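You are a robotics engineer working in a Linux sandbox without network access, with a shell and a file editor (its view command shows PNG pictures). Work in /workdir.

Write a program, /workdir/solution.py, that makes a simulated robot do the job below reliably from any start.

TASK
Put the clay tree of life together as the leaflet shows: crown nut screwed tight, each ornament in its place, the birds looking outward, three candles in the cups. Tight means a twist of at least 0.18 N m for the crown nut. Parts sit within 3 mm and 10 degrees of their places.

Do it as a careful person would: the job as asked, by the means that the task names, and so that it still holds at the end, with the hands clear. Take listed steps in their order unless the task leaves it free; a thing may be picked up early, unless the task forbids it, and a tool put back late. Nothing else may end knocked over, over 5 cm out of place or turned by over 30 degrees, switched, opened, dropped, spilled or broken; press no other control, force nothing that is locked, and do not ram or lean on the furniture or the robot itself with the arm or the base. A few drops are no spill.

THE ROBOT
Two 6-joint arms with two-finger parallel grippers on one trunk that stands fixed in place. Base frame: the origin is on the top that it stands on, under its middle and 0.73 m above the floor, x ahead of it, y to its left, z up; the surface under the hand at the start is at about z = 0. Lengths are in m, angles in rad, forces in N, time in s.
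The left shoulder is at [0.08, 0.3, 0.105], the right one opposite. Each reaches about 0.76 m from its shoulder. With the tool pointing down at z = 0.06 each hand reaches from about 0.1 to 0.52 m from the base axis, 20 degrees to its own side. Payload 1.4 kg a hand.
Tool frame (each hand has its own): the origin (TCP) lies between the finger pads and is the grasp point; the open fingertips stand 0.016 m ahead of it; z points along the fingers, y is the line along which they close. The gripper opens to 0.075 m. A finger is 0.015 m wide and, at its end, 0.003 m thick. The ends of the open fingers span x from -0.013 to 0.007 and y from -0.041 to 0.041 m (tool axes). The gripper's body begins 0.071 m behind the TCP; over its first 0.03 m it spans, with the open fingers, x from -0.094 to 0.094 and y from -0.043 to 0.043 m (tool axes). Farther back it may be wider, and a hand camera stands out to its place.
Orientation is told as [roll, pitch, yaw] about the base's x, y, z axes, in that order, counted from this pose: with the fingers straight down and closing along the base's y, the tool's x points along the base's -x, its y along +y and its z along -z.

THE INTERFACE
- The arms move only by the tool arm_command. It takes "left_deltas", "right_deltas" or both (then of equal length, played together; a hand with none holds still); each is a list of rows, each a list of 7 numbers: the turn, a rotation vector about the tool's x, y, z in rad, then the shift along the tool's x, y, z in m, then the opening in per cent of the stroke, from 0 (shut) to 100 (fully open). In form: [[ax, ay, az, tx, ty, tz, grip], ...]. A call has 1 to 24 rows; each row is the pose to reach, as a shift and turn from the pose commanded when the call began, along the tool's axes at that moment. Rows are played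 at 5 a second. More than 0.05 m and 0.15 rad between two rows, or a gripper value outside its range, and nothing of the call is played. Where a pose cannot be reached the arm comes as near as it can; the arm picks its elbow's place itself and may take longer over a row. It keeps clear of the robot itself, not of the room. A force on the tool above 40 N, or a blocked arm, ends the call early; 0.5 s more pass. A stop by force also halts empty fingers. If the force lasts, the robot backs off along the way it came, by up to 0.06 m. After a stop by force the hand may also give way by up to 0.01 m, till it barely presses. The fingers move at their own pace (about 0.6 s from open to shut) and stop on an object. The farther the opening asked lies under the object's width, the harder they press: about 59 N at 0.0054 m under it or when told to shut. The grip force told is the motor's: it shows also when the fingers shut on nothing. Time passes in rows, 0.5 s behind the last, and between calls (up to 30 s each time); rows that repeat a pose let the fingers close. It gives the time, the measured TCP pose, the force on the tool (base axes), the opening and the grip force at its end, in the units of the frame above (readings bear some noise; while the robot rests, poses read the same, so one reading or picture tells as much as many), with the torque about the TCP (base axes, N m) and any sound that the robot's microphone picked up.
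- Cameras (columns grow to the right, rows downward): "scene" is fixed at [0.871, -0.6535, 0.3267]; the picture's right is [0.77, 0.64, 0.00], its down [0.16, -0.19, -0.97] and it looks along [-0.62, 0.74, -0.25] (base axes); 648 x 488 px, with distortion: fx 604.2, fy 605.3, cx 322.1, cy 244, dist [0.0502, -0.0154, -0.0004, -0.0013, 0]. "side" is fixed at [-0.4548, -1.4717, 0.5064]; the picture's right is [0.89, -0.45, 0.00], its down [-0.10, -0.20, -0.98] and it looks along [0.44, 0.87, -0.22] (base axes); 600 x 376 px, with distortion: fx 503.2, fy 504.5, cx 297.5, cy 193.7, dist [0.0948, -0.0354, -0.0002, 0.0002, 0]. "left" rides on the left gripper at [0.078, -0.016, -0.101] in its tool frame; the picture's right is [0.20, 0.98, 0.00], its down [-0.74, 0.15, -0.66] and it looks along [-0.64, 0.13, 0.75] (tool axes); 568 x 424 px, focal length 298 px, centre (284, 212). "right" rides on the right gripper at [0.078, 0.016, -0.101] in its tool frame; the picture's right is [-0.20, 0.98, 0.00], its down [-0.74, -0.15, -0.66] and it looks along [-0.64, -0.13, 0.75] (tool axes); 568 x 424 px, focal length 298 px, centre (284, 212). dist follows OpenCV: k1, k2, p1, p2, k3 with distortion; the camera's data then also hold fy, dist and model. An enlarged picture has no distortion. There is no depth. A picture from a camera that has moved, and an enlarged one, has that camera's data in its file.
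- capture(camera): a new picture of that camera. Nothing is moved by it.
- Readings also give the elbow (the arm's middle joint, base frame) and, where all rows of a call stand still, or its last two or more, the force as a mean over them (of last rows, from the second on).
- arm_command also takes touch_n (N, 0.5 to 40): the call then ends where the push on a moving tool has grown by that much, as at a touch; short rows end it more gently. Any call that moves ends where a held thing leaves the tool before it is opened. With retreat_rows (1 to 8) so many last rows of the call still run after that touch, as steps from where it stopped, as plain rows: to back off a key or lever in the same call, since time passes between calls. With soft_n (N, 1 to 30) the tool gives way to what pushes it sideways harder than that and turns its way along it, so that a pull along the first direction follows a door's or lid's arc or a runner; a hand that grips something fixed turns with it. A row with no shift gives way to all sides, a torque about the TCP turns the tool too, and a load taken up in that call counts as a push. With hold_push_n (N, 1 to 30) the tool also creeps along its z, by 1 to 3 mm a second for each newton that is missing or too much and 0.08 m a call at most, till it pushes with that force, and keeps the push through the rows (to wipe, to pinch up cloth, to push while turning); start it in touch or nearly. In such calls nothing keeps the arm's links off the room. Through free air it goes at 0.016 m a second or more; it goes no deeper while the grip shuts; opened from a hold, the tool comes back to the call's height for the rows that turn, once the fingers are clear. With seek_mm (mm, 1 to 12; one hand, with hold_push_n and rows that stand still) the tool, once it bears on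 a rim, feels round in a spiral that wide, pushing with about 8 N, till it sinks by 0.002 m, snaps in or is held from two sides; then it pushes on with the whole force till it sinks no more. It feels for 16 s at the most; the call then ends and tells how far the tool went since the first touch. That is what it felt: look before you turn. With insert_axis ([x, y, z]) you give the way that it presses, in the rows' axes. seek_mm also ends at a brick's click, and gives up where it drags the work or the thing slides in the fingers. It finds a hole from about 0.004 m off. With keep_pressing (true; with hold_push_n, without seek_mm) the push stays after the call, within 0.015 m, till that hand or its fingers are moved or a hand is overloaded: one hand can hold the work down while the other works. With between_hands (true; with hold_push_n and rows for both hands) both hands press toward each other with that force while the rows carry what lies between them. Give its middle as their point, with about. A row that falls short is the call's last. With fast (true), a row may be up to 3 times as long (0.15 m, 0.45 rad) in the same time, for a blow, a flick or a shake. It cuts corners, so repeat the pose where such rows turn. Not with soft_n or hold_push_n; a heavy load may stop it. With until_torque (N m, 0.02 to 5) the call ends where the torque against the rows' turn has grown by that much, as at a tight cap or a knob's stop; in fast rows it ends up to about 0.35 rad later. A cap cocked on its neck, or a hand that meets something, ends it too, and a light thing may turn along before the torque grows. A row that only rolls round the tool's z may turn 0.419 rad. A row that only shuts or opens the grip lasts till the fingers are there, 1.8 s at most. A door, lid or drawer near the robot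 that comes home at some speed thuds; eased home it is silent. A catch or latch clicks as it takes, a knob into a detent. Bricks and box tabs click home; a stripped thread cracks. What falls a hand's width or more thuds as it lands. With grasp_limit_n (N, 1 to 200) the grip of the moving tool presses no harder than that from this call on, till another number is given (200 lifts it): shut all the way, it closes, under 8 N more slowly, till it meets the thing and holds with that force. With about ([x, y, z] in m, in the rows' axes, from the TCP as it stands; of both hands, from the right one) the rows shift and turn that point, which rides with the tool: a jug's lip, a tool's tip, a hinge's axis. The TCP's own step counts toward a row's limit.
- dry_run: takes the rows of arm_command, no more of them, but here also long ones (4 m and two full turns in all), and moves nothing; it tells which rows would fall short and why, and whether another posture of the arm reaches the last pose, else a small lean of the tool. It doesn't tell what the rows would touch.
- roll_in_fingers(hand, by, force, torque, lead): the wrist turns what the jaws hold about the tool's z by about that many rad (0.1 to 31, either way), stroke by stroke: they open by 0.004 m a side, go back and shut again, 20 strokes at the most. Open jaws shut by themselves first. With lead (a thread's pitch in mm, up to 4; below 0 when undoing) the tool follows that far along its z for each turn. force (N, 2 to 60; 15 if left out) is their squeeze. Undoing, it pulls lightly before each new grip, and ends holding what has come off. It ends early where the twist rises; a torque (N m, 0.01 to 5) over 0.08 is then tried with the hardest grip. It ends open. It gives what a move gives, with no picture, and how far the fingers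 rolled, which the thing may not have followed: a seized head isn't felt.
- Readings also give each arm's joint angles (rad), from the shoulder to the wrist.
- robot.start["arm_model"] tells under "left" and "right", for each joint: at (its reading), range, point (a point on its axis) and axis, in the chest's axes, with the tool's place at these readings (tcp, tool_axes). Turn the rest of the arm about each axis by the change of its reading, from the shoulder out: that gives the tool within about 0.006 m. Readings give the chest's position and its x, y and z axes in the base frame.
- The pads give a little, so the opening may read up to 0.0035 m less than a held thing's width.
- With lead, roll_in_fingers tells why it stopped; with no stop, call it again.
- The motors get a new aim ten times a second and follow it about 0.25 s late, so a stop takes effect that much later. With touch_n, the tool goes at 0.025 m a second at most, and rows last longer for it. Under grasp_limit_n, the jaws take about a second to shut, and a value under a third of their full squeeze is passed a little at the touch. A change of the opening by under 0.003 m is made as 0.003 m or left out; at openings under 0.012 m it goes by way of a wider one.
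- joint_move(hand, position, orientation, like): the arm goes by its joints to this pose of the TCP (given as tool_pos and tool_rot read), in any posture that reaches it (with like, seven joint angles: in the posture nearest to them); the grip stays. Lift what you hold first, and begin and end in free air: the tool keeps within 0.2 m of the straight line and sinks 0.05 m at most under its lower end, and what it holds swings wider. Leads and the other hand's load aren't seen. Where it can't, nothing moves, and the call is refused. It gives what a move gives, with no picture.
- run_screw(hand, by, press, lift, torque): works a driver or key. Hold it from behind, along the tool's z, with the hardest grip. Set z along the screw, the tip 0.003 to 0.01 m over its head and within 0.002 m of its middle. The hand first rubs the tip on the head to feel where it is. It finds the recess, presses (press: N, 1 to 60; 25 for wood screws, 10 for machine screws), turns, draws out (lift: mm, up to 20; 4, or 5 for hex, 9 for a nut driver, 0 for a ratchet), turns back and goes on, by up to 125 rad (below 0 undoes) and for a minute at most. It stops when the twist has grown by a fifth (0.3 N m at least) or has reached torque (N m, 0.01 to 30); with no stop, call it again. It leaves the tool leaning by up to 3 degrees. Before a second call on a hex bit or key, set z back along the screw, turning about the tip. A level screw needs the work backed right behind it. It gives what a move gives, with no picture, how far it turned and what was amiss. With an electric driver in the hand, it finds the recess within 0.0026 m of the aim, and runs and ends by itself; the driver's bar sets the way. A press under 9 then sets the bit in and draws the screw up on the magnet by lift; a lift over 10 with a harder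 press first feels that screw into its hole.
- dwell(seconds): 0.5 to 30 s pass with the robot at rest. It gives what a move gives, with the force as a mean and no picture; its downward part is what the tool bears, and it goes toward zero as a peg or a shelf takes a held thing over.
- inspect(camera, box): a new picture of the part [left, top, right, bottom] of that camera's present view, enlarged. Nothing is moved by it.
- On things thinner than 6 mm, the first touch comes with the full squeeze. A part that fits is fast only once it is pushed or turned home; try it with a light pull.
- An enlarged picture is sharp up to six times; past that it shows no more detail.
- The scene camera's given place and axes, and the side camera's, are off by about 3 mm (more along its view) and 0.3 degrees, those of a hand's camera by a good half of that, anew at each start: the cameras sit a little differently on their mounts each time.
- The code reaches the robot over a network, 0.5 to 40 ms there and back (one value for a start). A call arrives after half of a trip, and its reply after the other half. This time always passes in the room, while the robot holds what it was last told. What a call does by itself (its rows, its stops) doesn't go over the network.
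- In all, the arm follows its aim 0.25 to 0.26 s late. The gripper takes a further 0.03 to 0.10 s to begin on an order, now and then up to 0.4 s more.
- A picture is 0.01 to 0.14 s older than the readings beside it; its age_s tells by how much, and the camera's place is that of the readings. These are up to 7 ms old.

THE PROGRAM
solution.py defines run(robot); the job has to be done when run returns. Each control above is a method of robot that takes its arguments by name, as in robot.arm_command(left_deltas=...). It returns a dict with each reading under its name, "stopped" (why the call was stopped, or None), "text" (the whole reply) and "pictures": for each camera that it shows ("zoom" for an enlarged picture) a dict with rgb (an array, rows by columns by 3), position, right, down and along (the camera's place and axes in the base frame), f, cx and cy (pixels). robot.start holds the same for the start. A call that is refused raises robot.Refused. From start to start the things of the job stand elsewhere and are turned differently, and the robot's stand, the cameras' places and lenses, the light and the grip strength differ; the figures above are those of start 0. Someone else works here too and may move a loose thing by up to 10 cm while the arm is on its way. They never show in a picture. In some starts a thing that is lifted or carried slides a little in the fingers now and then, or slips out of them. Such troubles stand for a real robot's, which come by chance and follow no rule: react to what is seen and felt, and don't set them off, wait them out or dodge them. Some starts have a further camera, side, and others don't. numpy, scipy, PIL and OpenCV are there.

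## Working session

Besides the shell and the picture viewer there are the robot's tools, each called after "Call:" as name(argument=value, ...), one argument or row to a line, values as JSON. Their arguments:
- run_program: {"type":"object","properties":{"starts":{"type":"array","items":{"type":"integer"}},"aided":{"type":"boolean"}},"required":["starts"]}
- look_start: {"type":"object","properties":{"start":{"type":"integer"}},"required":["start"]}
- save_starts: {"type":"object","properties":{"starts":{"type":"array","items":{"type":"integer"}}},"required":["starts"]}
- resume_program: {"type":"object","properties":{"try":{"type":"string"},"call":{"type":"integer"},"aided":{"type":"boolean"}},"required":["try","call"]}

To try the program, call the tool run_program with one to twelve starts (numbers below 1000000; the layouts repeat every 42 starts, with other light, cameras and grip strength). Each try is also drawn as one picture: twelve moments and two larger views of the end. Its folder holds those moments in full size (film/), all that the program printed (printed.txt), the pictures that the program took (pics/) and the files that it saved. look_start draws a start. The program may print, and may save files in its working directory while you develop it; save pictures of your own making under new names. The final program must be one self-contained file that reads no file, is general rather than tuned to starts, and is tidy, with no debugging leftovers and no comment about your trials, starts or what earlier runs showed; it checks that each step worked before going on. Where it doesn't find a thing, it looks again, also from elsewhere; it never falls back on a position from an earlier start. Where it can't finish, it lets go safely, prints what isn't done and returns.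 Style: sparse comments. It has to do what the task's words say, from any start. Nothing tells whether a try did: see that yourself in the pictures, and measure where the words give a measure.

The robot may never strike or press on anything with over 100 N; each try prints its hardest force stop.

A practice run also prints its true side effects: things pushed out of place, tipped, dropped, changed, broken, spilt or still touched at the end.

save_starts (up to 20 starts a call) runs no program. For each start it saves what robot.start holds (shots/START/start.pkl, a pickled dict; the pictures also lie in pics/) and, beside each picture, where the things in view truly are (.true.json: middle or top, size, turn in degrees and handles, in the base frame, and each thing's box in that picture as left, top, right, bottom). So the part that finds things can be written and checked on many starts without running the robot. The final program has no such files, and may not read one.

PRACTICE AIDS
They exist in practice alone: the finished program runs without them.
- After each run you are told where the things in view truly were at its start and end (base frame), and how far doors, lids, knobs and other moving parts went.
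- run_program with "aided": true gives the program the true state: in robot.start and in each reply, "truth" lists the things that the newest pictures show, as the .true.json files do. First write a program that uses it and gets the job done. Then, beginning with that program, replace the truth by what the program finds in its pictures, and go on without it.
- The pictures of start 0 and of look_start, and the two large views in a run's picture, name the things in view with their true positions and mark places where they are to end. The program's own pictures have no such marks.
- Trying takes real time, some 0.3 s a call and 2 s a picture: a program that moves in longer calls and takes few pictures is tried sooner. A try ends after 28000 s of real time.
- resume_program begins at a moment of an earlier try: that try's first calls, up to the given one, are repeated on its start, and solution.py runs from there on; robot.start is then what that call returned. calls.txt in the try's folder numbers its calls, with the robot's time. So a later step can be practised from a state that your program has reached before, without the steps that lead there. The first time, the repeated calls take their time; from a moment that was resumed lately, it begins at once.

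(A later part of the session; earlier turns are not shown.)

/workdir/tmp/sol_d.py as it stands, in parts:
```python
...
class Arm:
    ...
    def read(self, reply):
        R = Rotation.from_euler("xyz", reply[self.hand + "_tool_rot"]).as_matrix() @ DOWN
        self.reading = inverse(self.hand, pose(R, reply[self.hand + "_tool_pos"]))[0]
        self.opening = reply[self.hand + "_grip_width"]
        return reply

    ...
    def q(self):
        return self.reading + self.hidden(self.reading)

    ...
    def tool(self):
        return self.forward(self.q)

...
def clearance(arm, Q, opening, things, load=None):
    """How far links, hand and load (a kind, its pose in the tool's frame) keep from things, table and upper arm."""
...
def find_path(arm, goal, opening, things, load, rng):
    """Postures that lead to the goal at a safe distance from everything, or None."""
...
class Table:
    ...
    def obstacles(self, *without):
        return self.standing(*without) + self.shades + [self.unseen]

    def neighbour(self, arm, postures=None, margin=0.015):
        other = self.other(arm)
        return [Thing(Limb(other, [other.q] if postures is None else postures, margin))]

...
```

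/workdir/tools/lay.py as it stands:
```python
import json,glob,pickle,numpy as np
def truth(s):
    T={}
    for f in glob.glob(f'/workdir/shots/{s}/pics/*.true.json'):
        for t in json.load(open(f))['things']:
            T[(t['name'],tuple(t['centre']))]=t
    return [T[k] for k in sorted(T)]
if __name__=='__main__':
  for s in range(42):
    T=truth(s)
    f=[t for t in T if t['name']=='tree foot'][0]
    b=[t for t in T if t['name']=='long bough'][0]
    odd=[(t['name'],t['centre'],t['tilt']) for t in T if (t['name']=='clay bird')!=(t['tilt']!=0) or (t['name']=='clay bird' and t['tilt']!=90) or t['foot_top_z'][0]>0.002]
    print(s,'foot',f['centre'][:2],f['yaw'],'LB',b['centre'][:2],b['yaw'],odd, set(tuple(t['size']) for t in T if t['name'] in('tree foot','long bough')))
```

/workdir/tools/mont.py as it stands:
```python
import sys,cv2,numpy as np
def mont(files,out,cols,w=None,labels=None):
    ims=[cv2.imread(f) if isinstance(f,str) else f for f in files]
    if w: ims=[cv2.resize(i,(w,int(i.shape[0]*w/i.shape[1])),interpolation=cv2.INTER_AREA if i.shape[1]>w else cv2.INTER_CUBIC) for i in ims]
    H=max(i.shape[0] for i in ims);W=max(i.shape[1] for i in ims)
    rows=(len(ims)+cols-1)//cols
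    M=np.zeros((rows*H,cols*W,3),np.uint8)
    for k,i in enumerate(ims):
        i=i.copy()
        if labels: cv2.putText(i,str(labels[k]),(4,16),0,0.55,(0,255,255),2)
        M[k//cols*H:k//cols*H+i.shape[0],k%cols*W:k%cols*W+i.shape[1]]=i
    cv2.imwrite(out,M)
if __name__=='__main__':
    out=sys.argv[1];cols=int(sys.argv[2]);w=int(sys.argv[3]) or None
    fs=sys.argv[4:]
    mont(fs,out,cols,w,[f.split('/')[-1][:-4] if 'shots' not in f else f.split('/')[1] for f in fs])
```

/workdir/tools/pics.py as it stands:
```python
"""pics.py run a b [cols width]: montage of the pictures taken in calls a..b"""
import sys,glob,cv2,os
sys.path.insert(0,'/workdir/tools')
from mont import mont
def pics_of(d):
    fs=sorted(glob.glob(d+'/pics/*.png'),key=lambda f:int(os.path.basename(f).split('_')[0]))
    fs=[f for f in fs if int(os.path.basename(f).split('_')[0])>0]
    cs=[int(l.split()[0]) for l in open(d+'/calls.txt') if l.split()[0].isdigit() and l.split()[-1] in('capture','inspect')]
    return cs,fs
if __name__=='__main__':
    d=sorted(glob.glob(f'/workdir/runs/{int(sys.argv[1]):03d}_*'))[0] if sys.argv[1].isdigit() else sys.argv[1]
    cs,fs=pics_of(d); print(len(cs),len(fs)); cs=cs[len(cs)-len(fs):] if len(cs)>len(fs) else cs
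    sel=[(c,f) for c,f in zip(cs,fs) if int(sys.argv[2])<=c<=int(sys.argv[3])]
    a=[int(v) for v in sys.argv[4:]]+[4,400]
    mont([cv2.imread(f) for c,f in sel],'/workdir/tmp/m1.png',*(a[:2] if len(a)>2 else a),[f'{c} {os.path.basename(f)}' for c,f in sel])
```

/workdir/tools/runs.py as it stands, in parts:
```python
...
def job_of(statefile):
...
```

```bash
cd /workdir; for s in 2 5 8 13; do echo "=== $s"; grep -n "^[A-Z]\|!!\|EVENT" tmp/b_d/$s.log | cut -c1-160 | tail -45; done
```

```text
=== 2
1:BEGIN foot [call 2 t 0 real 3]
94:  !! TROUBLE Trouble the foot could not be seen well enough ['work', 'begin', 'survey', 'learn_both'] [call 122 t 215 real 17]
95:RECOVER foot [call 122 t 215 real 17]
99:BEGIN foot [call 129 t 229 real 17]
190:STAND_FOOT foot [call 243 t 382 real 56]
192:FILL front left pomegranate [call 243 t 382 real 57]
205:  !! TROUBLE Trouble the foot is not where it was ['fill', 'carry', 'insert', 'watch'] [call 257 t 402 real 58]
232:FILL front right pomegranate [call 281 t 428 real 60]
261:FILL back left cactus [call 308 t 459 real 62]
290:FILL back right cactus [call 335 t 490 real 65]
305:FILL back right cactus [call 359 t 522 real 78]
334:FILL long bough [call 385 t 551 real 81]
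368:FILL pink flower [call 416 t 586 real 84]
397:FILL orange flower [call 444 t 619 real 87]
410:  !! TROUBLE Trouble the long bough is not where it was ['fill', 'carry', 'insert', 'watch'] [call 460 t 646 real 89]
411:   !! STOP 462 the held thing left the tool
412:  !! TROUBLE Trouble the orange flower left the fingers ['fill', 'carry', 'withdraw', 'travel', 'follow_up'] [call 463 t 654 real 89]
413:RECOVER orange flower [call 463 t 654 real 89]
432:FILL orange flower [call 486 t 693 real 95]
457:FILL orange flower [call 515 t 730 real 101]
482:FILL orange flower [call 548 t 791 real 107]
511:FILL bead [call 574 t 818 real 111]
541:FILL short bough [call 601 t 845 real 114]
572:FILL crown nut [call 628 t 871 real 119]
575:  !! TROUBLE Trouble the crown nut is not where it was ['carry', 'take', '__enter__', 'hand_at', 'locate'] [call 631 t 880 real 119]
576:RECOVER crown nut [call 631 t 880 real 119]
584:FILL crown nut [call 645 t 903 real 128]
613:SCREW crown nut [call 672 t 929 real 130]
872:FILL teal bird [call 849 t 1167 real 145]
887:FILL teal bird [call 872 t 1199 real 149]
916:STRAIGHTEN teal bird [call 898 t 1225 real 150]
926:STRAIGHTEN teal bird [call 910 t 1240 real 152]
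936:STRAIGHTEN teal bird [call 921 t 1254 real 153]
946:FILL yellow bird [call 933 t 1268 real 154]
960:  !! TROUBLE Trouble the yellow bird does not show in the fingers ['carry', 'insert', 'watch', 'fit_load'] [call 948 t 1292 real 158]
987:  !! TROUBLE Trouble the yellow bird is not seen on its seat ['fill', 'carry', 'insert', 'verify'] [call 973 t 1324 real 168]
988:RECOVER yellow bird [call 973 t 1324 real 168]
1014:  !! TROUBLE NoWay no free way for the arm ['search', 'next_view', 'visit', 'travel', 'travel'] [call 1044 t 1462 real 188]
1024:FILL yellow bird [call 1105 t 1561 real 196]
1066:  !! TROUBLE Trouble the short bough is not where it was ['fill', 'carry', 'insert', 'watch'] [call 1222 t 1746 real 213]
1093:STRAIGHTEN yellow bird [call 1250 t 1785 real 221]
1098:ABORT the fingers did not close as they should
1099:  !! TROUBLE Trouble the fingers did not close as they should ['work', 'straighten', 'face', 'pinch', 'pinch'] [call 1260 t 1797 real 224]
=== 5
1:BEGIN foot [call 2 t 0 real 2]
122:STAND_FOOT foot [call 151 t 226 real 30]
124:FILL foot [call 151 t 226 real 30]
136:STAND_FOOT foot [call 168 t 246 real 31]
152:FILL front left pomegranate [call 188 t 297 real 34]
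181:FILL front right pomegranate [call 213 t 319 real 35]
184:  !! TROUBLE Trouble the pomegranate has moved ['fill', 'carry', 'take', '__enter__', 'hand_at'] [call 216 t 326 real 36]
185:RECOVER front right pomegranate [call 216 t 326 real 36]
190:FILL front right pomegranate [call 225 t 345 real 37]
219:FILL back left cactus [call 250 t 369 real 39]
248:FILL back right cactus [call 276 t 394 real 41]
277:FILL long bough [call 303 t 427 real 44]
307:FILL pink flower [call 330 t 455 real 47]
336:FILL orange flower [call 356 t 479 real 50]
339:  !! TROUBLE Trouble the orange flower is not where it was ['carry', 'take', '__enter__', 'hand_at', 'locate'] [call 359 t 486 real 50]
340:RECOVER orange flower [call 359 t 486 real 50]
349:FILL orange flower [call 374 t 509 real 54]
362:  !! TROUBLE Trouble the long bough is not where it was ['fill', 'carry', 'insert', 'watch'] [call 388 t 529 real 55]
378:  !! TROUBLE Trouble the foot is not to be found ['fill', 'carry', 'find_foot'] [call 415 t 565 real 58]
379:RECOVER orange flower [call 415 t 565 real 58]
395:  !! TROUBLE Trouble the foot is not to be found ['run', 'work', 'recover', 'find_foot'] [call 445 t 610 real 61]
396:RECOVER orange flower [call 445 t 610 real 61]
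412:  !! TROUBLE Trouble the foot is not to be found ['run', 'work', 'recover', 'find_foot'] [call 473 t 645 real 63]
413:RECOVER orange flower [call 473 t 645 real 63]
429:  !! TROUBLE Trouble the foot is not to be found ['run', 'work', 'recover', 'find_foot'] [call 501 t 681 real 66]
430:RECOVER orange flower [call 501 t 681 real 66]
446:  !! TROUBLE Trouble the foot is not to be found ['run', 'work', 'recover', 'find_foot'] [call 530 t 719 real 68]
447:RECOVER orange flower [call 530 t 719 real 68]
463:ABORT the foot is not to be found
464:  !! TROUBLE Trouble the foot is not to be found ['run', 'work', 'recover', 'find_foot'] [call 559 t 760 real 71]
=== 8
1:BEGIN foot [call 2 t 0 real 3]
94:STAND_FOOT foot [call 131 t 170 real 41]
96:FILL foot [call 131 t 170 real 41]
108:STAND_FOOT foot [call 148 t 189 real 42]
131:FILL front left pomegranate [call 178 t 249 real 47]
160:FILL front right pomegranate [call 204 t 274 real 50]
189:FILL back left cactus [call 231 t 308 real 55]
218:FILL back right cactus [call 258 t 338 real 58]
227:  !! TROUBLE NoWay no free way for the arm ['insert', 'post', '<genexpr>', 'visit', 'travel'] [call 270 t 357 real 63]
248:FILL long bough [call 287 t 376 real 65]
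250:  !! TROUBLE NoWay no free way for the arm ['carry', 'take', '__enter__', 'hand_at', 'park', 'travel'] [call 287 t 376 real 67]
251:RECOVER long bough [call 287 t 376 real 67]
252:  !! TROUBLE NoWay no free way for the arm ['recover', 'withdraw', 'travel', 'park', 'travel'] [call 287 t 376 real 68]
253:RECOVER long bough [call 287 t 376 real 68]
254:  !! TROUBLE NoWay no free way for the arm ['recover', 'withdraw', 'travel', 'park', 'travel'] [call 287 t 376 real 70]
255:RECOVER long bough [call 287 t 376 real 70]
256:  !! TROUBLE NoWay no free way for the arm ['recover', 'withdraw', 'travel', 'park', 'travel'] [call 287 t 376 real 71]
257:RECOVER long bough [call 287 t 376 real 71]
258:  !! TROUBLE NoWay no free way for the arm ['recover', 'withdraw', 'travel', 'park', 'travel'] [call 287 t 376 real 73]
259:RECOVER long bough [call 287 t 376 real 73]
260:  !! TROUBLE NoWay no free way for the arm ['recover', 'withdraw', 'travel', 'park', 'travel'] [call 287 t 376 real 75]
261:RECOVER long bough [call 287 t 376 real 75]
262:  !! TROUBLE NoWay no free way for the arm ['recover', 'withdraw', 'travel', 'park', 'travel'] [call 287 t 376 real 76]
263:RECOVER long bough [call 287 t 376 real 76]
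264:  !! TROUBLE NoWay no free way for the arm ['recover', 'withdraw', 'travel', 'park', 'travel'] [call 287 t 376 real 77]
265:RECOVER long bough [call 287 t 376 real 77]
266:  !! TROUBLE NoWay no free way for the arm ['recover', 'withdraw', 'travel', 'park', 'travel'] [call 287 t 376 real 79]
267:RECOVER long bough [call 287 t 376 real 79]
268:  !! TROUBLE NoWay no free way for the arm ['recover', 'withdraw', 'travel', 'park', 'travel'] [call 287 t 376 real 81]
269:RECOVER long bough [call 287 t 376 real 81]
270:  !! TROUBLE NoWay no free way for the arm ['recover', 'withdraw', 'travel', 'park', 'travel'] [call 287 t 376 real 84]
271:RECOVER long bough [call 287 t 376 real 84]
272:  !! TROUBLE NoWay no free way for the arm ['recover', 'withdraw', 'travel', 'park', 'travel'] [call 287 t 376 real 85]
273:RECOVER long bough [call 287 t 376 real 85]
274:  !! TROUBLE NoWay no free way for the arm ['recover', 'withdraw', 'travel', 'park', 'travel'] [call 287 t 376 real 87]
=== 13
116:FILL front left pomegranate [call 148 t 210 real 36]
145:FILL front right pomegranate [call 173 t 233 real 40]
174:FILL back left cactus [call 201 t 264 real 43]
203:FILL back right cactus [call 228 t 293 real 46]
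232:FILL long bough [call 254 t 319 real 49]
262:FILL pink flower [call 281 t 344 real 52]
291:FILL orange flower [call 307 t 372 real 56]
300:  !! TROUBLE NoWay no free way for the arm ['insert', 'post', '<genexpr>', 'visit', 'travel'] [call 318 t 385 real 61]
321:FILL bead [call 333 t 396 real 65]
347:FILL short bough [call 357 t 428 real 67]
359:FILL short bough [call 375 t 452 real 69]
385:FILL crown nut [call 396 t 469 real 71]
411:SCREW crown nut [call 416 t 488 real 72]
627:  !! TROUBLE Trouble the short bough is not where it was ['screw', 'tighten', 'firm_up', 'nut_dots', 'follow_crown'] [call 563 t 721 real 83]
628:RECOVER crown nut [call 566 t 724 real 83]
637:SCREW crown nut [call 578 t 748 real 88]
659:FILL teal bird [call 594 t 761 real 89]
674:FILL teal bird [call 615 t 783 real 94]
683:   !! STOP 625 the held thing left the tool
684:  !! TROUBLE Trouble the teal bird left the fingers ['carry', 'insert', 'bring', 'travel', 'follow_up'] [call 626 t 797 real 94]
685:RECOVER teal bird [call 626 t 797 real 94]
694:FILL teal bird [call 641 t 818 real 100]
709:FILL teal bird [call 664 t 843 real 104]
738:STRAIGHTEN teal bird [call 690 t 871 real 106]
748:STRAIGHTEN teal bird [call 702 t 884 real 108]
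758:FILL yellow bird [call 713 t 898 real 109]
787:STRAIGHTEN yellow bird [call 738 t 922 real 112]
797:STRAIGHTEN yellow bird [call 750 t 937 real 113]
807:FILL top candle [call 761 t 949 real 115]
832:FILL left candle [call 783 t 969 real 116]
835:  !! TROUBLE Trouble the candle is not where it was ['carry', 'take', '__enter__', 'hand_at', 'locate'] [call 785 t 974 real 128]
836:RECOVER left candle [call 785 t 974 real 128]
849:FILL left candle [call 804 t 998 real 135]
861:FILL left candle [call 821 t 1019 real 145]
874:  !! TROUBLE Trouble the long bough is not where it was ['fill', 'carry', 'insert', 'watch'] [call 835 t 1039 real 148]
890:  !! TROUBLE Trouble the foot is not to be found ['fill', 'carry', 'find_foot'] [call 858 t 1065 real 151]
891:RECOVER left candle [call 858 t 1065 real 151]
907:  !! TROUBLE Trouble the foot is not to be found ['run', 'work', 'recover', 'find_foot'] [call 884 t 1096 real 154]
908:RECOVER left candle [call 884 t 1096 real 154]
924:  !! TROUBLE Trouble the foot is not to be found ['run', 'work', 'recover', 'find_foot'] [call 910 t 1127 real 157]
925:RECOVER left candle [call 910 t 1127 real 157]
941:  !! TROUBLE Trouble the foot is not to be found ['run', 'work', 'recover', 'find_foot'] [call 939 t 1173 real 160]
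942:RECOVER left candle [call 939 t 1173 real 160]
958:ABORT the foot is not to be found
959:  !! TROUBLE Trouble the foot is not to be found ['run', 'work', 'recover', 'find_foot'] [call 966 t 1206 real 163]
```

```bash
cd /workdir; cat tools/harness.py; cat tools/batch.sh; wc -l tools/*.py
```

```text
# ---- development harness
import pickle, time, base64, zlib, os, sys, traceback
np.set_printoptions(precision=1, suppress=True, linewidth=190)
SHOTS = []; T00 = time.time(); JOB = None; DRAW = True
LOG = open('log.txt', 'w')
def log(*a): print(*a, file=LOG, flush=True)
def draw(view, items, name):
    SHOTS.append(name)
    if not DRAW: return
    im = view.rgb[:, :, ::-1].astype(np.uint8).copy()
    for k, (s, T) in enumerate(items):
        h = view.hands + [o for j, (s2, P) in enumerate(list(items)) if j != k for o in outlines(view, s2, P)]
        X, n, a, b = contour(view, s, T, h, 5)
        for p in view.pixels(X): cv2.circle(im, (int(p[0] * 16 - 8), int(p[1] * 16 - 8)), 14, (255, 255, 255), -1, cv2.LINE_AA, 4)
    cv2.imwrite(f"d{len(SHOTS):04d}_{name.replace(' ', '_')}.jpg", im, [cv2.IMWRITE_JPEG_QUALITY, 80])
class Counted:
    def __init__(s, robot): s._r = robot; s.n = 0; s.t = 0; s.pics = 0
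    def __getattr__(s, k):
        f = getattr(s._r, k)
        if k in ('start', 'Refused'): return f
        def g(**kw):
            r = f(**kw); s.n += 1; s.t = r.get('time_s', s.t); s.last = r; s.pics += k in ('capture', 'inspect')
            if r.get('stopped'): log('   !! STOP', s.n, r['stopped'])
            for l in r.get('text', '').split('\n'):
                if 'sound' in l or 'heard' in l: log('   !! SOUND', s.n, l)
            return r
        return g
def save_state(job, name):
    ix = lambda t: job.things.index(t) if t in job.things else None
    st = dict(things=[(t.kind.name, t.pose, ix(t.host)) for t in job.things], fixtures=[(t.kind.name, t.pose) for t in job.fixtures], fence=job.unseen.kind.fence,
              parts=[(ix(p.part), p.seat) for p in job.steps], flags={k: getattr(job, k) for k in ('surveyed', 'stand_chosen', 'tight', 'lost_at')},
              arms=[{k: v for k, v in a.__dict__.items() if k in ('flaws', 'aim', 'bias', 'sense', 'grip', 'told_lens', 'sightings', 'held', 'screen', 'window')} for a in job.arms],
              loads=[ix(a.load) for a in job.arms], call=job.robot.n, rng=job.rng.bit_generator.state)
    pickle.dump(st, open(f'state_{job.robot.n:04d}_{name.replace(" ", "_")}.pkl', 'wb'))
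def load_state(job, st):
    job.things = [Thing(job.kinds[n], T) for n, T, h in st['things']]; job.fixtures = [Thing(job.kinds[n], T) for n, T in st['fixtures']]
    job.unseen.kind.fence = st['fence']; at = lambda k: None if k is None else job.things[k]
    for t, s in zip(job.things, st['things']): t.host = at(s[2])
    for p, (k, seat) in zip(job.steps, st['parts']):
        p.part = at(k)
        if p.name in ('foot', 'crown nut'): p.seat = seat
    job.foot = job.things[0]; job.__dict__.update(st['flags']); job.rng.bit_generator.state = st['rng']
    for a, d, k in zip(job.arms, st['arms'], st['loads']): a.__dict__.update(d); a.assume(a.flaws); a.load = at(k)
    job.robot.n = st['call'] + 2
_recognise = recognise
def recognise(patches, kinds, others):
    r = _recognise(patches, kinds, others); score, kind, T = r
    name = f"rec{len(patches)} {kind.name if kind else None} {score:.2f}"
    if kind:
        draw(patches[-1].view, [(kind.shape, T)], name)
        log('     ', len(SHOTS), name, apply(T, kind.centre) * 1e3, 'tilt', round(angle(T[:3, 2], EZ) / DEG), 'low', round(apply(T, kind.points)[:, 2].min() * 1e3, 1))
    return r
_find_board = find_board
def find_board(views, masks, corners, places):
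    score, T = _find_board(views, masks, corners, places); log('   board', corners[2] * 1e3, round(score, 2), T[:3, 3] * 1e3, round(heading(T) / DEG, 1))
    return score, T
_find_disc = find_disc
def find_disc(view):
    r = _find_disc(view); log('      disc', round(r[0], 2), r[1] * 1e3); return r
_calibrate = calibrate
def calibrate(arm, foot, movable):
    r = _calibrate(arm, foot, movable); log('      calib', arm.hand, len(arm.sightings), 'worst', round(r[1], 1), r[0][:3, 3] * 1e3); return r
_fit = Table.fit
def fit(self, views, thing, belief, reaches):
    f = _fit(self, views, thing, belief, reaches); who = sys._getframe(1).f_code.co_name; c = thing.kind.centre
    if who != 'spot_foot' or f.score > 0.5:
        n0 = len(SHOTS) + 1
        if who != 'anchored' or f.score < 0.4:
            for v in (views[-1:] if who == 'locate' else views if who != 'follow_host' or f.score < 0.4 else []): draw(v, [(thing.kind.shape, f.pose)], f'{who} {thing.kind.name} {f.score:.2f}')
        P = thing.kind.like(f.pose, thing.pose)
        log('      ', who, thing.kind.name, len(views), round(f.score, 2), 'deg', gap(thing.pose, P)[:3] / DEG, 'mm', (apply(P, c) - thing.centre) * 1e3, f'd{n0}' if len(SHOTS) >= n0 else '', f'c{self.robot.n}')
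    return f
Table.fit = fit
def traced(cls, name, before=None, after=None):
    f = getattr(cls, name)
    def g(*a, **k):
        if before: before(*a, **k)
        r = f(*a, **k)
        if after: after(r, *a, **k)
        return r
    setattr(cls, name, g)
def stamp(job): return f'[call {job.robot.n} t {job.robot.t:.0f} real {time.time() - T00:.0f}]'
def tiltof(G): return round(angle(G[:3, 2], -EZ) / DEG)
for _n in ('begin', 'fill', 'stand_foot', 'screw', 'straighten', 'review', 'recover'):
    traced(Job, _n, lambda job, place, _n=_n: (log(_n.upper(), place.name, stamp(job)), save_state(job, _n + '_' + place.name)))
traced(Job, 'carry', lambda job, leg: log('  carry', leg.thing.kind.name, leg.thing.centre * 1e3, 'tilt', round(angle(leg.thing.pose[:3, 2], EZ) / DEG), leg.arm.hand, 'cost', round(leg.cost, 2), 'w', leg.width * 1e3, 'in part', tiltof(leg.grasp), 'on table', tiltof(leg.thing.pose @ leg.grasp), '->', leg.end.name, leg.end.pose[:3, 3] * 1e3, stamp(job)))
traced(Job, 'choose_stand', None, lambda r, job: log('  stand', job.foot.pose[:3, 3] * 1e3, round(heading(job.foot.pose) / DEG), '->', job.steps[0].seat[:3, 3] * 1e3, round(heading(job.steps[0].seat) / DEG)))
traced(Job, 'bear', None, lambda r, job, arm, goal, h, *a, **k: log('    bear', round(h * 1e3, 1), 'off', (arm.load.pose[:3, 3] - goal[:3, 3] - h * EZ) * 1e3, 'tilt', round(angle(arm.load.pose[:3, 2], goal[:3, 2]) / DEG, 1), 'F', arm.reply[arm.hand + '_ft_force'], 'w', round(arm.opening * 1e3, 1)))
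traced(Job, 'post', None, lambda r, job, arm, point, *a: log('    post', len(r), ((r[-1].tool @ r[-1].lens)[:3, 3] - point) * 1e3, 'own', ((arm.tool @ arm.lens)[:3, 3] - point) * 1e3, stamp(job)))
traced(Job, 'best_stroke', None, lambda r, job, thing, *a: log('    stroke', r[0].hand, 'w', r[2] * 1e3, 'tilt', tiltof(r[1]), 'by', round(r[3] / DEG)))
traced(Job, 'swivel', None, lambda r, job, arm, start, axis, a0, a, *_, **k: log('    swivel', round(a / DEG), 'off', gap(swivelled(start, a, axis), arm.tool)[3:] * 1e3, 'F', arm.reply[arm.hand + '_ft_force'], 'T', arm.reply[arm.hand + '_wrist_torque'], 'z', round(arm.tool[2, 3] * 1e3, 1)) if a else None)
traced(Job, 'nut_dots', None, lambda r, job, *a: log('    dots', round(abs(r), 3), round(np.angle(r) / DEG / 10, 1), 'tree', round(heading(job.foot.pose) / DEG, 1), job.foot.pose[:2, 3] * 1e3))
traced(Job, 'thread_left', None, lambda r, job, *a: log('    thread left', round(r * 1e3, 2), stamp(job)))
for _n in ('search', 'find_foot', 'learn_both', 'lay_aside', 'check', 'set_down', 'insert', 'descend'): traced(Job, _n, lambda job, *a, _n=_n: log('   ', _n, stamp(job)))
traced(Job, 'search', None, lambda r, job, *a: log('   searched: missing', [k.name for k in job.missing()], 'unsure', [t.kind.name for t in job.things if t.glimpse], stamp(job)))
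_pinch = Hands.pinch
def pinch(arm, width, squeeze):
    try: _pinch(arm, width, squeeze)
    finally: log('    pinch', round(width * 1e3, 1), '->', round(arm.opening * 1e3, 1), arm.reply[arm.hand + '_gripper_force'])
Hands.pinch = staticmethod(pinch)
TROUBLES = []; MAXT = 8
def _tinit(self, *a):
    TROUBLES.append(type(self))
    if TROUBLES.count(Trouble) > MAXT: log('ABORT', *a); JOB.reviewed = True
    Exception.__init__(self, *a); log('  !! TROUBLE', type(self).__name__, *a, [f.name for f in traceback.extract_stack()[-7:-1] if f.name != 'g'], stamp(JOB))
Trouble.__init__ = _tinit
def setup(robot):
    global JOB
    JOB = job = Job(Counted(robot))
    if STATE: load_state(job, pickle.loads(zlib.decompress(base64.b64decode(STATE))))
    return job
def run(robot):
    job = setup(robot)
    try: job.work()
    finally:
        job.finish(); save_state(job, 'end'); print(stamp(job), 'pics', job.robot.pics)
#!/bin/bash
# batch.sh tag "starts" [seed slip shove]
cd /workdir; tag=$1; cp solution.py tmp/sol_$tag.py; sed -i 's/DRAW = True/DRAW = False/' tmp/sol_$tag.py; mkdir -p tmp/b_$tag
for s in $2; do SRC=/workdir/tmp/sol_$tag.py timeout 900 nice python tools/offline.py $s $3 $4 $5 > tmp/b_$tag/$s.txt 2>&1; cp tmp/off$s/log.txt tmp/b_$tag/$s.log; done
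touch tmp/b_$tag/done
   10 tools/build.py
   63 tools/dev.py
    3 tools/ed.py
  145 tools/fake.py
   25 tools/grid.py
  118 tools/harness.py
   28 tools/kin.py
   14 tools/lay.py
   16 tools/mont.py
   18 tools/offline.py
   15 tools/pics.py
   28 tools/runs.py
    7 tools/show.py
    7 tools/world.py
  497 total
```

```bash
cd /workdir; sed -n 218,252p tmp/b_d/8.log | cut -c1-200; ls tmp/off8 | tail -5; cat tools/fake.py; cat tools/offline.py; cat tools/runs.py
```

```text
FILL back right cactus [call 258 t 338 real 58]
  carry cactus [147.1 380.6  27.1] tilt 0 left cost 1.38 w 24.5 in part 10 on table 10 -> back right cactus [225.8 -63.4  21.6] [call 258 t 338 real 59]
       locate cactus 1 0.87 deg [-0.  -0.1 -0. ] mm [ 0.6  0.4 -0.1] d114 c261
       locate cactus 2 0.92 deg [0. 0. 0.] mm [-0.  -0.1  0.1] d115 c263
       locate cactus 2 0.93 deg [-0.  0. -0.] mm [-0.  0. -0.] d116 c265
    pinch 24.5 -> 23.5 0
    bear 25.0 off [0.1 0.  0.2] tilt 0.0 F [0, 0, 0] w 23.5
       fit_load cactus 1 0.8 deg [-0.1  0.1 -0. ] mm [-0.  -0.  -0.1] d117 c268
    insert [call 268 t 351 real 60]
  !! TROUBLE NoWay no free way for the arm ['insert', 'post', '<genexpr>', 'visit', 'travel'] [call 270 t 357 real 63]
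    post 2 [-246.4  -98.1  119.5] own [-74.8  62.8 130.3] [call 273 t 369 real 64]
       follow_host foot 2 0.9 deg [ 0. -0. -0.] mm [-0.  -0.   0.1]  c275
       anchored foot 1 0.88 deg [-0.  -0.  -0.1] mm [-0.1 -0.1  0.1]  c275
       anchored foot 1 0.87 deg [ 0.  -0.1  0. ] mm [0.  0.  0.1]  c275
       fit_load cactus 2 0.85 deg [-0.   0.2 -0. ] mm [-0.   0.1  0. ] d118 c275
    bear 18.8 off [-0.3  0.4 -0.5] tilt 0.1 F [0, 0, 0] w 23.5
       anchored foot 1 0.9 deg [ 0. -0.  0.] mm [-0.2 -0.1  0.3]  c278
       anchored foot 1 0.88 deg [ 0.  0. -0.] mm [-0.   0.   0.1]  c278
       fit_load cactus 2 0.86 deg [-0.4 -0.2 -0. ] mm [ 0.  -0.  -0.1] d120 c278
    bear 17.3 off [0.3 0.1 0.3] tilt 0.0 F [0, 0, 0] w 23.5
    descend [call 279 t 371 real 65]
    bear 10.3 off [-0.2 -0.1  0. ] tilt 0.0 F [0, 0, 0] w 23.5
       anchored foot 1 0.92 deg [ 0. -0.  0.] mm [-0.1 -0.1  0.1]  c282
       anchored foot 1 0.87 deg [0. 0. 0.] mm [-0.1 -0.   0.1]  c282
       fit_load cactus 2 0.86 deg [ 0.1 -0.1  0. ] mm [-0.  0.  0.] d122 c282
    bear -1.0 off [ 0.1 -0.1  0. ] tilt 0.1 F [0, 0, 0] w 23.5
       follow_host foot 2 0.9 deg [ 0. -0.  0.] mm [-0.1  0.   0.2]  c287
       anchored foot 1 0.88 deg [-0.  -0.1 -0. ] mm [-0.3 -0.   0.3]  c287
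       anchored foot 1 0.87 deg [ 0.  -0.1  0. ] mm [0.  0.  0.1]  c287
       sits cactus 2 0.85 deg [-0.1 -0.1  0. ] mm [-0.   0.  -0.1] d124 c287
FILL long bough [call 287 t 376 real 65]
  carry long bough [483.1 220.2  31.4] tilt 0 left cost 2.77 w 7.0 in part 40 on table 40 -> long bough [212.3 -10.5  50.5] [call 287 t 376 real 66]
  !! TROUBLE NoWay no free way for the arm ['carry', 'take', '__enter__', 'hand_at', 'park', 'travel'] [call 287 t 376 real 67]
RECOVER long bough [call 287 t 376 real 67]
  !! TROUBLE NoWay no free way for the arm ['recover', 'withdraw', 'travel', 'park', 'travel'] [call 287 t 376 real 68]
state_0231_fill_back_left_cactus.pkl
state_0258_fill_back_right_cactus.pkl
state_0287_fill_long_bough.pkl
state_0287_recover_long_bough.pkl
state_0289_end.pkl
# kinematic stand-in for the robot, for logic tests. exec after the solution's source.
import pickle,sys
sys.path.insert(0,'/workdir/tools')
from lay import truth as _truth
_RGB={BLUE:(50,65,140),PINK:(200,55,105),GREEN:(45,115,55),RED:(180,45,38),ORANGE:(215,85,30),YELLOW:(200,180,50),TEAL:(50,135,140),PURPLE:(105,45,150),WOOD:(225,200,150),GREY:(215,215,210),DARK:(35,35,35),METAL:(130,125,115)}
_N={'tree foot':'foot','long bough':'long bough','short bough':'short bough','clay pomegranate':'pomegranate','clay cactus':'cactus','clay flower':['pink flower','orange flower'],'clay bird':['teal bird','yellow bird'],'purple candle':'candle','trunk bead':'bead','crown nut':'crown nut'}
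def finger0(side,_c={}):
    cuts = [(16, -5.5, 6, 2.2), (-16, -30, 8, 6.5), (-32, -44, 9.5, 12), (-50, -88, 12, 22), (-62, -94, 14, 28)]
    if side not in _c: _c[side]=[Piece(DARK, [(x, side * y, z) for z, x0, x1, thick in pair for x in (x0, x1) for y in (0, thick)]) for pair in zip(cuts, cuts[1:])]
    return _c[side]
def fake_things(K,s):
    import os
    f=f'/workdir/worlds/{s}.pkl'
    if os.path.exists(f): return [Thing(K[n],T) for n,T in pickle.load(open(f,'rb'))]
    LEAF=pickle.load(open('/workdir/tmp/leaflets.pkl','rb')); LEAF[0]=(np.array([0.54,0,0]),1); LEAF[13]=(np.array([0.54,-0.3,0]),1)
    out=[]; rng=np.random.default_rng(s); cnt={}
    for t in _truth(s):
        n=_N[t['name']]
        if isinstance(n,list): cnt[t['name']]=i=cnt.get(t['name'],s)+1; n=n[i%2]
        k=K[n]; R=spin(2,t['yaw']*DEG)@spin(0,t['tilt']*DEG*(rng.choice([-1,1]) if 'bird' in n else 1))
        out.append(Thing(k,shifted(k.resting(R),[*t['centre'][:2],0])))
    for n,p in pickle.load(open('/workdir/tmp/racks.pkl','rb'))[s].items():
        for d in sorted(itertools.product(np.arange(-6,7)*.003,repeat=2),key=norm):
            r=Thing(K[n],pose(None,p+[*d,0]))
            if min(distances([r],t.balls[None],0.)[0] for t in out if not(s==24 and 'bird' in t.kind.name and t.pose[2,2]>.9))>0.001: break
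        out.append(r)
    return out+[Thing(K['leaflet'],pose(None,[*LEAF[s][0][:2],0]))]
class Fake:
    class Refused(Exception): pass
    def __init__(f,s,K,seed=0,quiet=False,slip=0.0,shove=0.0):
        f.rng=np.random.default_rng(1000*seed+s); f.K=K; f.things=fake_things(K,s); S=pickle.load(open(f'/workdir/shots/{s}/start.pkl','rb'))
        f.t=0; f.calls=0; f.pics=0; f.arm={}; f.hits=[]; f.events=[]; f.slip=slip; f.shove=shove; f.turned=0; f.squeeze=0; f.tight=False; f.twist=0
        class NR:
            start=S
            def capture(_,camera): return S
        for h in HANDS:
            a=Arm(NR(),h); a.assume(FLAWS+FLAW_SPREAD*f.rng.normal(size=24)*np.r_[[.5]*3,[.8]*3,[.5]*18]); a.cmd=forward(h,a.reading); a.held=None; f.arm[h]=a
        f.scene=View(S['pictures']['scene'])
        f.start=f.reply(); f.start['pictures']={c:f.capture(c)['pictures'][c] for c in ('left','right','scene')}; f.start['truth']=_truth(s)
    def reply(f,stopped=None):
        r=dict(stopped=stopped,text='',time_s=f.t); f.calls+=1
        for h,a in f.arm.items():
            T=forward(h,a.reading); r[h+'_tool_pos']=T[:3,3].round(4).tolist(); r[h+'_tool_rot']=Rotation.from_matrix(T[:3,:3]@DOWN).as_euler('xyz').round(3).tolist()
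            r[h+'_grip_width']=a.opening; r[h+'_ft_force']=r[h+'_mean force']=[0,0,0]; r[h+'_wrist_torque']=[0,0,f.twist]; r[h+'_gripper_force']=0
        return r
    def render(f,camera,box=None):
        f.pics+=1
        a=f.arm.get(camera); v0=a.wide if a else f.scene; told=forward(camera,a.reading)@a.told_lens if a else v0.pose; true=a.tool@a.lens if a else v0.pose
        z=1 if box is None else v0.size[0]/(box[2]-box[0]); c=v0.centre if box is None else (v0.centre-box[:2])*z
        w,h=v0.size; pic=dict(rgb=np.zeros((h//2,w//2,3)),position=told[:3,3],right=told[:3,0],down=told[:3,1],along=told[:3,2],f=v0.f*z/2,cx=c[0]/2,cy=c[1]/2)
        v=View(pic); v.pose=true; rays=v.rays(np.stack(np.meshgrid(np.arange(w//2)+.5,np.arange(h//2)+.5),-1)).astype(np.float32)
        im=np.zeros((h//2,w//2,3),np.float32)+(170,122,78); near=np.zeros(im.shape[:2],np.float32)
        for sh,T in [([slab(GREY,[(0,2),(3,2),(151.5,259),(148.5,259)],-210.5,210.5)] if t.kind.name=='leaflet' else t.kind.shape,t.pose) for t in f.things]+[([Piece(RED,[(15.2*np.cos(a+b),15.2*np.sin(a+b),26+z) for b,z in((-.14,0),(.14,0),(0,2.2),(0,-2.2))]+[(14*np.cos(a),14*np.sin(a),26)]) for a in np.arange(10)*np.pi/5],t.pose) for t in f.things if t.kind.name=='crown nut']+([(finger0(k),T) for k,(_,T) in zip((1,-1),a.fingers())]+a.fingers()[2:] if a else []):
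            for o in outlines(v,sh,T):
                if not o.whole and o.colour!=DARK: continue
                m=np.zeros(near.shape,np.uint8); cv2.fillConvexPoly(m,np.clip((o.polygon-.5)*8,-1e6,1e6).round().astype(np.int32),1,shift=3); i=np.nonzero(m)
                if not len(i[0]): continue
                d=(rays[i]@o.front.astype(np.float32)).min(1); k=(d>near[i])&(d>(rays[i]@o.back.astype(np.float32)).max(1)); i=(i[0][k],i[1][k]); near[i]=d[k]; im[i]=_RGB[o.colour]
        im=cv2.resize(im,(int(w),int(h)),interpolation=cv2.INTER_LINEAR)
        return dict(pic,rgb=im.astype(np.uint8),f=v0.f*z,cx=c[0],cy=c[1],**({} if a else dict(dist=[0]*5,fy=v0.f*z)))
    def capture(f,camera): return dict(pictures={camera:f.render(camera)})
    def inspect(f,camera,box): return dict(pictures={'zoom':f.render(camera,np.array(box,float))})
    def dwell(f,seconds): f.t+=seconds; return f.reply()
    def carry(f,thing,T):
        D=T@inv(thing.pose)
        for t in f.things:
            if t.carried_by(thing): t.pose=D@t.pose
    def seats(f,thing):
        for t in f.things:
            n=t.kind.name
            if t is thing or t.carried_by(thing): continue
            m=thing.kind.name
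            if m in('long bough','bead','short bough','crown nut'):
                if n=='foot': yield t,t.pose@pose(None,[0,0,{'long bough':.0505,'bead':.0763,'short bough':.1122,'crown nut':max(.1382,.144-f.turned/2/np.pi*.001)}[m]])
            elif m=='candle':
                for p in {'long bough':[(.135,0,.038),(-.135,0,.038)],'crown nut':[(0,0,.018)]}.get(n,[]): yield t,t.pose@pose(None,p)
            elif m!='foot':
                for p in {'foot':[(x,y,.0215) for x in(-.036,.036) for y in(-.041,.041)],'long bough':[(.09,0,.0188),(-.09,0,.0188)],'short bough':[(.052,0,.0265),(-.052,0,.0265)]}.get(n,[]): yield t,t.pose@pose(None,p)
    def release(f,a,dropped=False):
        t=a.held[0]; a.held=None; was=t.host; t.host=None
        for host,S in f.seats(t):
            e=t.pose[:3,3]-S[:3,3]
            if norm(e[:2])<0.003 and -0.006<e[2]<(0.1 if t.kind.name in('long bough','bead','short bough') else 0.012) and t.pose[2,2]>0.97:
                yaw=heading(t.pose)
                if 'bough' in t.kind.name: yaw=heading(S)+np.clip(wrap(2*(yaw-heading(S)))/2,-.15,.15)+(np.pi if abs(wrap(yaw-heading(S)))>1.6 else 0)
                f.carry(t,pose(spin(2,yaw),S[:3,3])); t.host=host; was or f.events.append(('seated',t.kind.name,(e*1e3).round(1).tolist())); return
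        low=apply(t.pose,t.kind.points)[:,2].min(); c=t.centre
        if low>0.01: f.events.append(('DROP',t.kind.name,round(low,3))); c=c+f.rng.normal(size=3)*0.02*(t.kind.radius<0.05)
        else: f.events.append(('table',t.kind.name,round(low,4)))
        up=t.pose[2,:3]; k=t.kind
        if k.round and k.shank>0.012 and (low>0.01 or up[2]<0.999):
            cz=min([r[2,2] for r in k.rests[1:]],key=lambda z:abs(np.arccos(np.clip(z,-1,1))-np.arccos(np.clip(up[2],-1,1)))); u=unit([up[0]+1e-3,up[1],0])*np.sqrt(max(1-cz*cz,0))+[0,0,cz]
        elif 'bird' in k.name: u=EY*np.sign(up[1]+1e-9)
        else: u=EZ if up[2]>0.7 else unit([up[0],up[1],0])
        R=swing(t.pose[:3,:3]@unit(u),EZ)@t.pose[:3,:3]; f.carry(t,shifted(k.resting(R),[c[0],c[1],0]))
    def go(f,a,T,grip=None):
        q,room=inverse(a.hand,T); q=np.clip(q,JOINT_LOW,JOINT_HIGH); lag=FRICTION_LAG; q=q+f.rng.normal(size=6)*6e-4*(np.abs(T-a.cmd).max()>1e-9); a.cmd=T
        a.reading=np.clip(a.reading,q-lag,q+lag); stop=None
        if a.held:
            t,G=a.held; before=heading(t.pose); f.carry(t,a.tool@G)
            if t.kind.name=='crown nut' and t.host:
                f.turned+=wrap(before-heading(t.pose)); over=f.turned-5.8*2*np.pi
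                t.pose=pose(spin(2,heading(t.pose)),[*t.host.pose[:2,3],max(.1382,.144-f.turned/2/np.pi*.001)])
                if over>0:
                    f.turned-=over
                    if f.squeeze>25: P=t.pose; f.carry(t.host,swivelled(t.host.pose,-over)); t.pose=P; f.tight=True; f.twist=0.38
            if f.rng.random()<f.slip and a.tool[2,3]>0.06 and not t.host:
                if f.rng.random()<0.3: f.release(a,True); a.opening=0; stop='the held thing left the tool'
                else: a.held=(t,nudged(G,f.rng.normal(size=6)*[0,.08,0,.002,0,.002],np.zeros(3))); f.events.append(('slid',t.kind.name))
        elif grip and f.rng.random()<f.shove:
            t=min([t for t in f.things if t.kind.colour is not None and t.host is None],key=lambda t:norm(t.centre-a.tool[:3,3]))
            for _ in range(20):
                P=nudged(t.pose,np.r_[0,0,f.rng.normal()*.3,f.rng.uniform(-.07,.07,2),0]); X=apply(P,t.kind.balls)
                if norm(t.centre-a.tool[:3,3])>0.1 and 0.1<P[0,3]<0.5 and distances([u for u in f.things if not u.carried_by(t)],X[None],0.)[0]>0.015: f.carry(t,P); f.events.append(('shoved',t.kind.name)); break
        if grip is not None:
            w=grip*STROKE/100
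            if a.held and w>a.opening+0.001: f.release(a)
            if not a.held and w<a.opening:
                for t in f.things:
                    if t.kind.colour is None: continue
                    X=apply(inv(a.tool)@t.pose,t.kind.field.skin); k=(X[:,2]<0.016)&(X[:,2]>-0.02)&(X[:,0]<0.007)&(X[:,0]>-0.006-(0.016-X[:,2])*0.76)&(np.abs(X[:,1])<a.opening/2+.001)
                    if k.sum()>3 and np.ptp(X[k,1])>w:
                        w=np.ptp(X[k,1])-0.001; off=(X[k,1].max()+X[k,1].min())/2
                        if t.host is None: f.carry(t,shifted(t.pose,-off*a.tool[:3,1]))
                        a.held=(t,inv(a.tool)@t.pose); t.host or f.events.append(('grip',t.kind.name,round(off*1e3,1))); break
            if not a.held or w>a.opening-0.1: a.opening=max(w,a.opening) if (a.held and grip==0 and w==0) else w
        others=[t for t in f.things if not(a.held and t.carried_by(a.held[0]))]
        X,r=a.balls(a.q,a.opening); r=r-np.where(r>0.006,0.005,0)
        for t in others:
            d=distances([t],X[None],r)[0]
            if d<-0.0015: i=int(np.argmin(t.kind.field(apply(inv(t.pose),X))-r)); f.hits.append((round(f.t,1),a.hand,t.kind.name,float(round(d,4)),i,(X[i]*1e3).round().tolist(),(t.centre*1e3).round().tolist()))
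        if (X[:,2]-r).min()<-0.002: f.hits.append((round(f.t,1),a.hand,'table',round((X[:,2]-r).min(),4)))
        return stop
    def arm_command(f,left_deltas=None,right_deltas=None,**kw):
        stop=None; f.squeeze=kw.get('grasp_limit_n',f.squeeze); f.twist=0
        for h,rows in (('left',left_deltas),('right',right_deltas)):
            if rows is None: continue
            a=f.arm[h]; rows=np.array(rows); T0=a.cmd; P=[np.eye(4)]+[pose(turn(r[:3]),r[3:6]) for r in rows]
            if not 1<=len(rows)<=24 or any(norm(gap(A,B)[:3])>(0.45 if kw.get('fast') else 0.15) or norm(gap(A,B)[3:])>(0.15 if kw.get('fast') else 0.05) for A,B in zip(P,P[1:])): raise f.Refused('row too long')
            for D,r in zip(P[1:],rows):
                f.t+=0.2; stop=f.go(a,T0@D,r[6])
                if stop: break
        f.t+=0.5; return f.reply(stop)
    def joint_move(f,hand,position,orientation,like=None):
        f.t+=2.5; f.go(f.arm[hand],pose(Rotation.from_euler('xyz',orientation).as_matrix()@DOWN,position)); return f.reply()
"""offline.py start [seed slip shove]: runs solution.py on the stand-in"""
import sys,os,time,shutil
os.environ['OMP_NUM_THREADS']=os.environ['OPENBLAS_NUM_THREADS']='1'
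SRC=os.environ.get('SRC','/workdir/solution.py'); s=int(sys.argv[1]); d=f'/workdir/tmp/off{s}'; shutil.rmtree(d,ignore_errors=True); os.makedirs(d); os.chdir(d)
exec(compile(open(SRC).read(),SRC,'exec')); exec(compile(open('/workdir/tools/fake.py').read(),'/workdir/tools/fake.py','exec'))
_a=[float(v) for v in sys.argv[2:]]+[0,0,0]
FAKE=Fake(s,make_kinds(),int(_a[0]),slip=_a[1],shove=_a[2]); _t=time.time()
run(FAKE)
print('EVENTS',FAKE.events); print('HITS',len(FAKE.hits),FAKE.hits[:8]); print('start',s,'sim',round(FAKE.t),'calls',FAKE.calls,'pics',FAKE.pics,'real',round(time.time()-_t))

_F=[t for t in FAKE.things if t.kind.name=='foot'][0]; _P=_F.kind.like(_F.pose,pose(spin(2,-np.pi/2)))
_st=leaflet_steps(FAKE.K); _st[0].seat=_P; _bad=[]
for p in _st[1:]:
    if p.name=='crown nut': p.seat[2,3]=.1382
    c=[t for t in FAKE.things if t.kind is p.kind and t.host and norm(t.pose[:3,3]-p.pose[:3,3])<0.003 and t.kind.apart(t.pose,p.pose)<10*DEG]
    if c: p.part=Thing(p.kind,p.kind.like(c[0].pose,p.pose))
    else: _bad.append(p.name)
print('RESULT',s,'OK' if not _bad and FAKE.tight else 'FAIL',_bad,FAKE.tight)
# exec after tools/dev.py: replay helpers
import json,pickle,glob,os
from pics import pics_of
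class _Stub:
    class Refused(Exception): pass
    def __init__(s,start=0): s.start=pickle.load(open(f'/workdir/shots/{start}/start.pkl','rb')); s.n=0
    def capture(s,camera): return s.start
def rundir(n): return sorted(glob.glob(f'/workdir/runs/{int(n):03d}_*'))[0] if str(n).isdigit() else n
def job_of(statefile):
    st=pickle.load(open(statefile,'rb')); job=Job(_Stub())
    job.things=[Thing(job.kinds[n],T) for n,T,h in st['things']]; job.fixtures=[Thing(job.kinds[n],T) for n,T in st['fixtures']]
    job.unseen.kind.fence=st['fence']; at=lambda k: None if k is None else job.things[k]
    for t,s in zip(job.things,st['things']): t.host=at(s[2])
    for p,(k,seat) in zip(job.steps,st['parts']):
        p.part=at(k)
        if p.name in('foot','crown nut'): p.seat=seat
    job.foot=job.things[0]; job.__dict__.update(st['flags']); job.rng.bit_generator.state=st['rng']
    for a,d,k in zip(job.arms,st['arms'],st['loads']):
        a.__dict__.update(d); a.assume(a.flaws); a.load=at(k); a.reading=inverse(a.hand,a.aim)[0]; a.opening=a.grip
    return job
def view_of(job,run,call,hand=None,opening=None):
    cs,fs=pics_of(rundir(run)); cs=cs[len(cs)-len(fs):]; f=fs[cs.index(call)]
    pic=json.load(open(f[:-3]+'json')); pic['rgb']=cv2.imread(f)[:,:,::-1]; v=View(pic)
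    if hand is None: hand=min((0,1),key=lambda k:norm(v.pose[:3,3]-BASE[HANDS[k]]))
    a=job.arms[hand]; a.reading=inverse(a.hand,v.pose@inv(a.told_lens))[0]; v.pose=a.camera(a.reading)
    if opening is not None: a.opening=opening
    v.hands=[o for shape,T in a.fingers() for o in outlines(v,shape,T)]
    return v
```

```bash
cd /workdir; cat > tmp/t1.py <<'EOF'
exec(open('tools/dev.py').read()); exec(open('tools/runs.py').read())
job=job_of('tmp/off8/state_0287_fill_long_bough.pkl')
for a in job.arms:
    print(a.hand, a.q.round(2), a.tool[:3,3].round(3), a.home)
a=job.arms[1]
things=job.obstacles()+job.neighbour(a)
for Q in (a.q[None], a.home[None]):
    print([(getattr(t.kind,'name','limb'), round(float(clearance(a,Q,a.grip,[t])[0]),3)) for t in things])
print(find_path(a,a.home,a.grip,things,None,job.rng) is not None)
a=job.arms[0]
things=job.obstacles()+job.neighbour(a)
print(find_path(a,a.home,a.grip,things,None,job.rng) is not None)
EOF
python tmp/t1.py
```

```text
left [-1.14  0.47  1.29  1.21  0.03  0.28] [ 0.22 -0.06  0.1 ] [ 0.35 -0.3   1.5   1.2   0.    0.  ]
right [ 1.71 -0.58  2.26  1.19 -0.61 -1.17] [ 0.1  -0.12  0.12] [-0.35 -0.3   1.5   1.2   0.    0.  ]
[('arm mount', 0.04), ('arm mount', 0.026), ('pole', 0.039), ('leaflet', 0.04), ('pin rack', 0.04), ('candle rack', 0.04), ('foot', 0.04), ('bead', 0.04), ('candle', 0.04), ('pink flower', 0.04), ('short bough', 0.04), ('candle', 0.04), ('candle', 0.04), ('crown nut', 0.04), ('cactus', 0.04), ('pomegranate', 0.04), ('orange flower', 0.04), ('cactus', 0.04), ('yellow bird', 0.04), ('pomegranate', 0.04), ('teal bird', 0.04), ('long bough', 0.04), ('unseen', 0.04), ('limb', 0.026)]
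[('arm mount', 0.04), ('arm mount', 0.04), ('pole', 0.04), ('leaflet', 0.04), ('pin rack', 0.04), ('candle rack', 0.04), ('foot', 0.04), ('bead', 0.04), ('candle', 0.04), ('pink flower', 0.04), ('short bough', 0.04), ('candle', 0.04), ('candle', 0.04), ('crown nut', 0.04), ('cactus', 0.04), ('pomegranate', 0.04), ('orange flower', 0.04), ('cactus', 0.04), ('yellow bird', 0.04), ('pomegranate', 0.04), ('teal bird', 0.04), ('long bough', 0.04), ('unseen', 0.04), ('limb', 0.04)]
False
True
```

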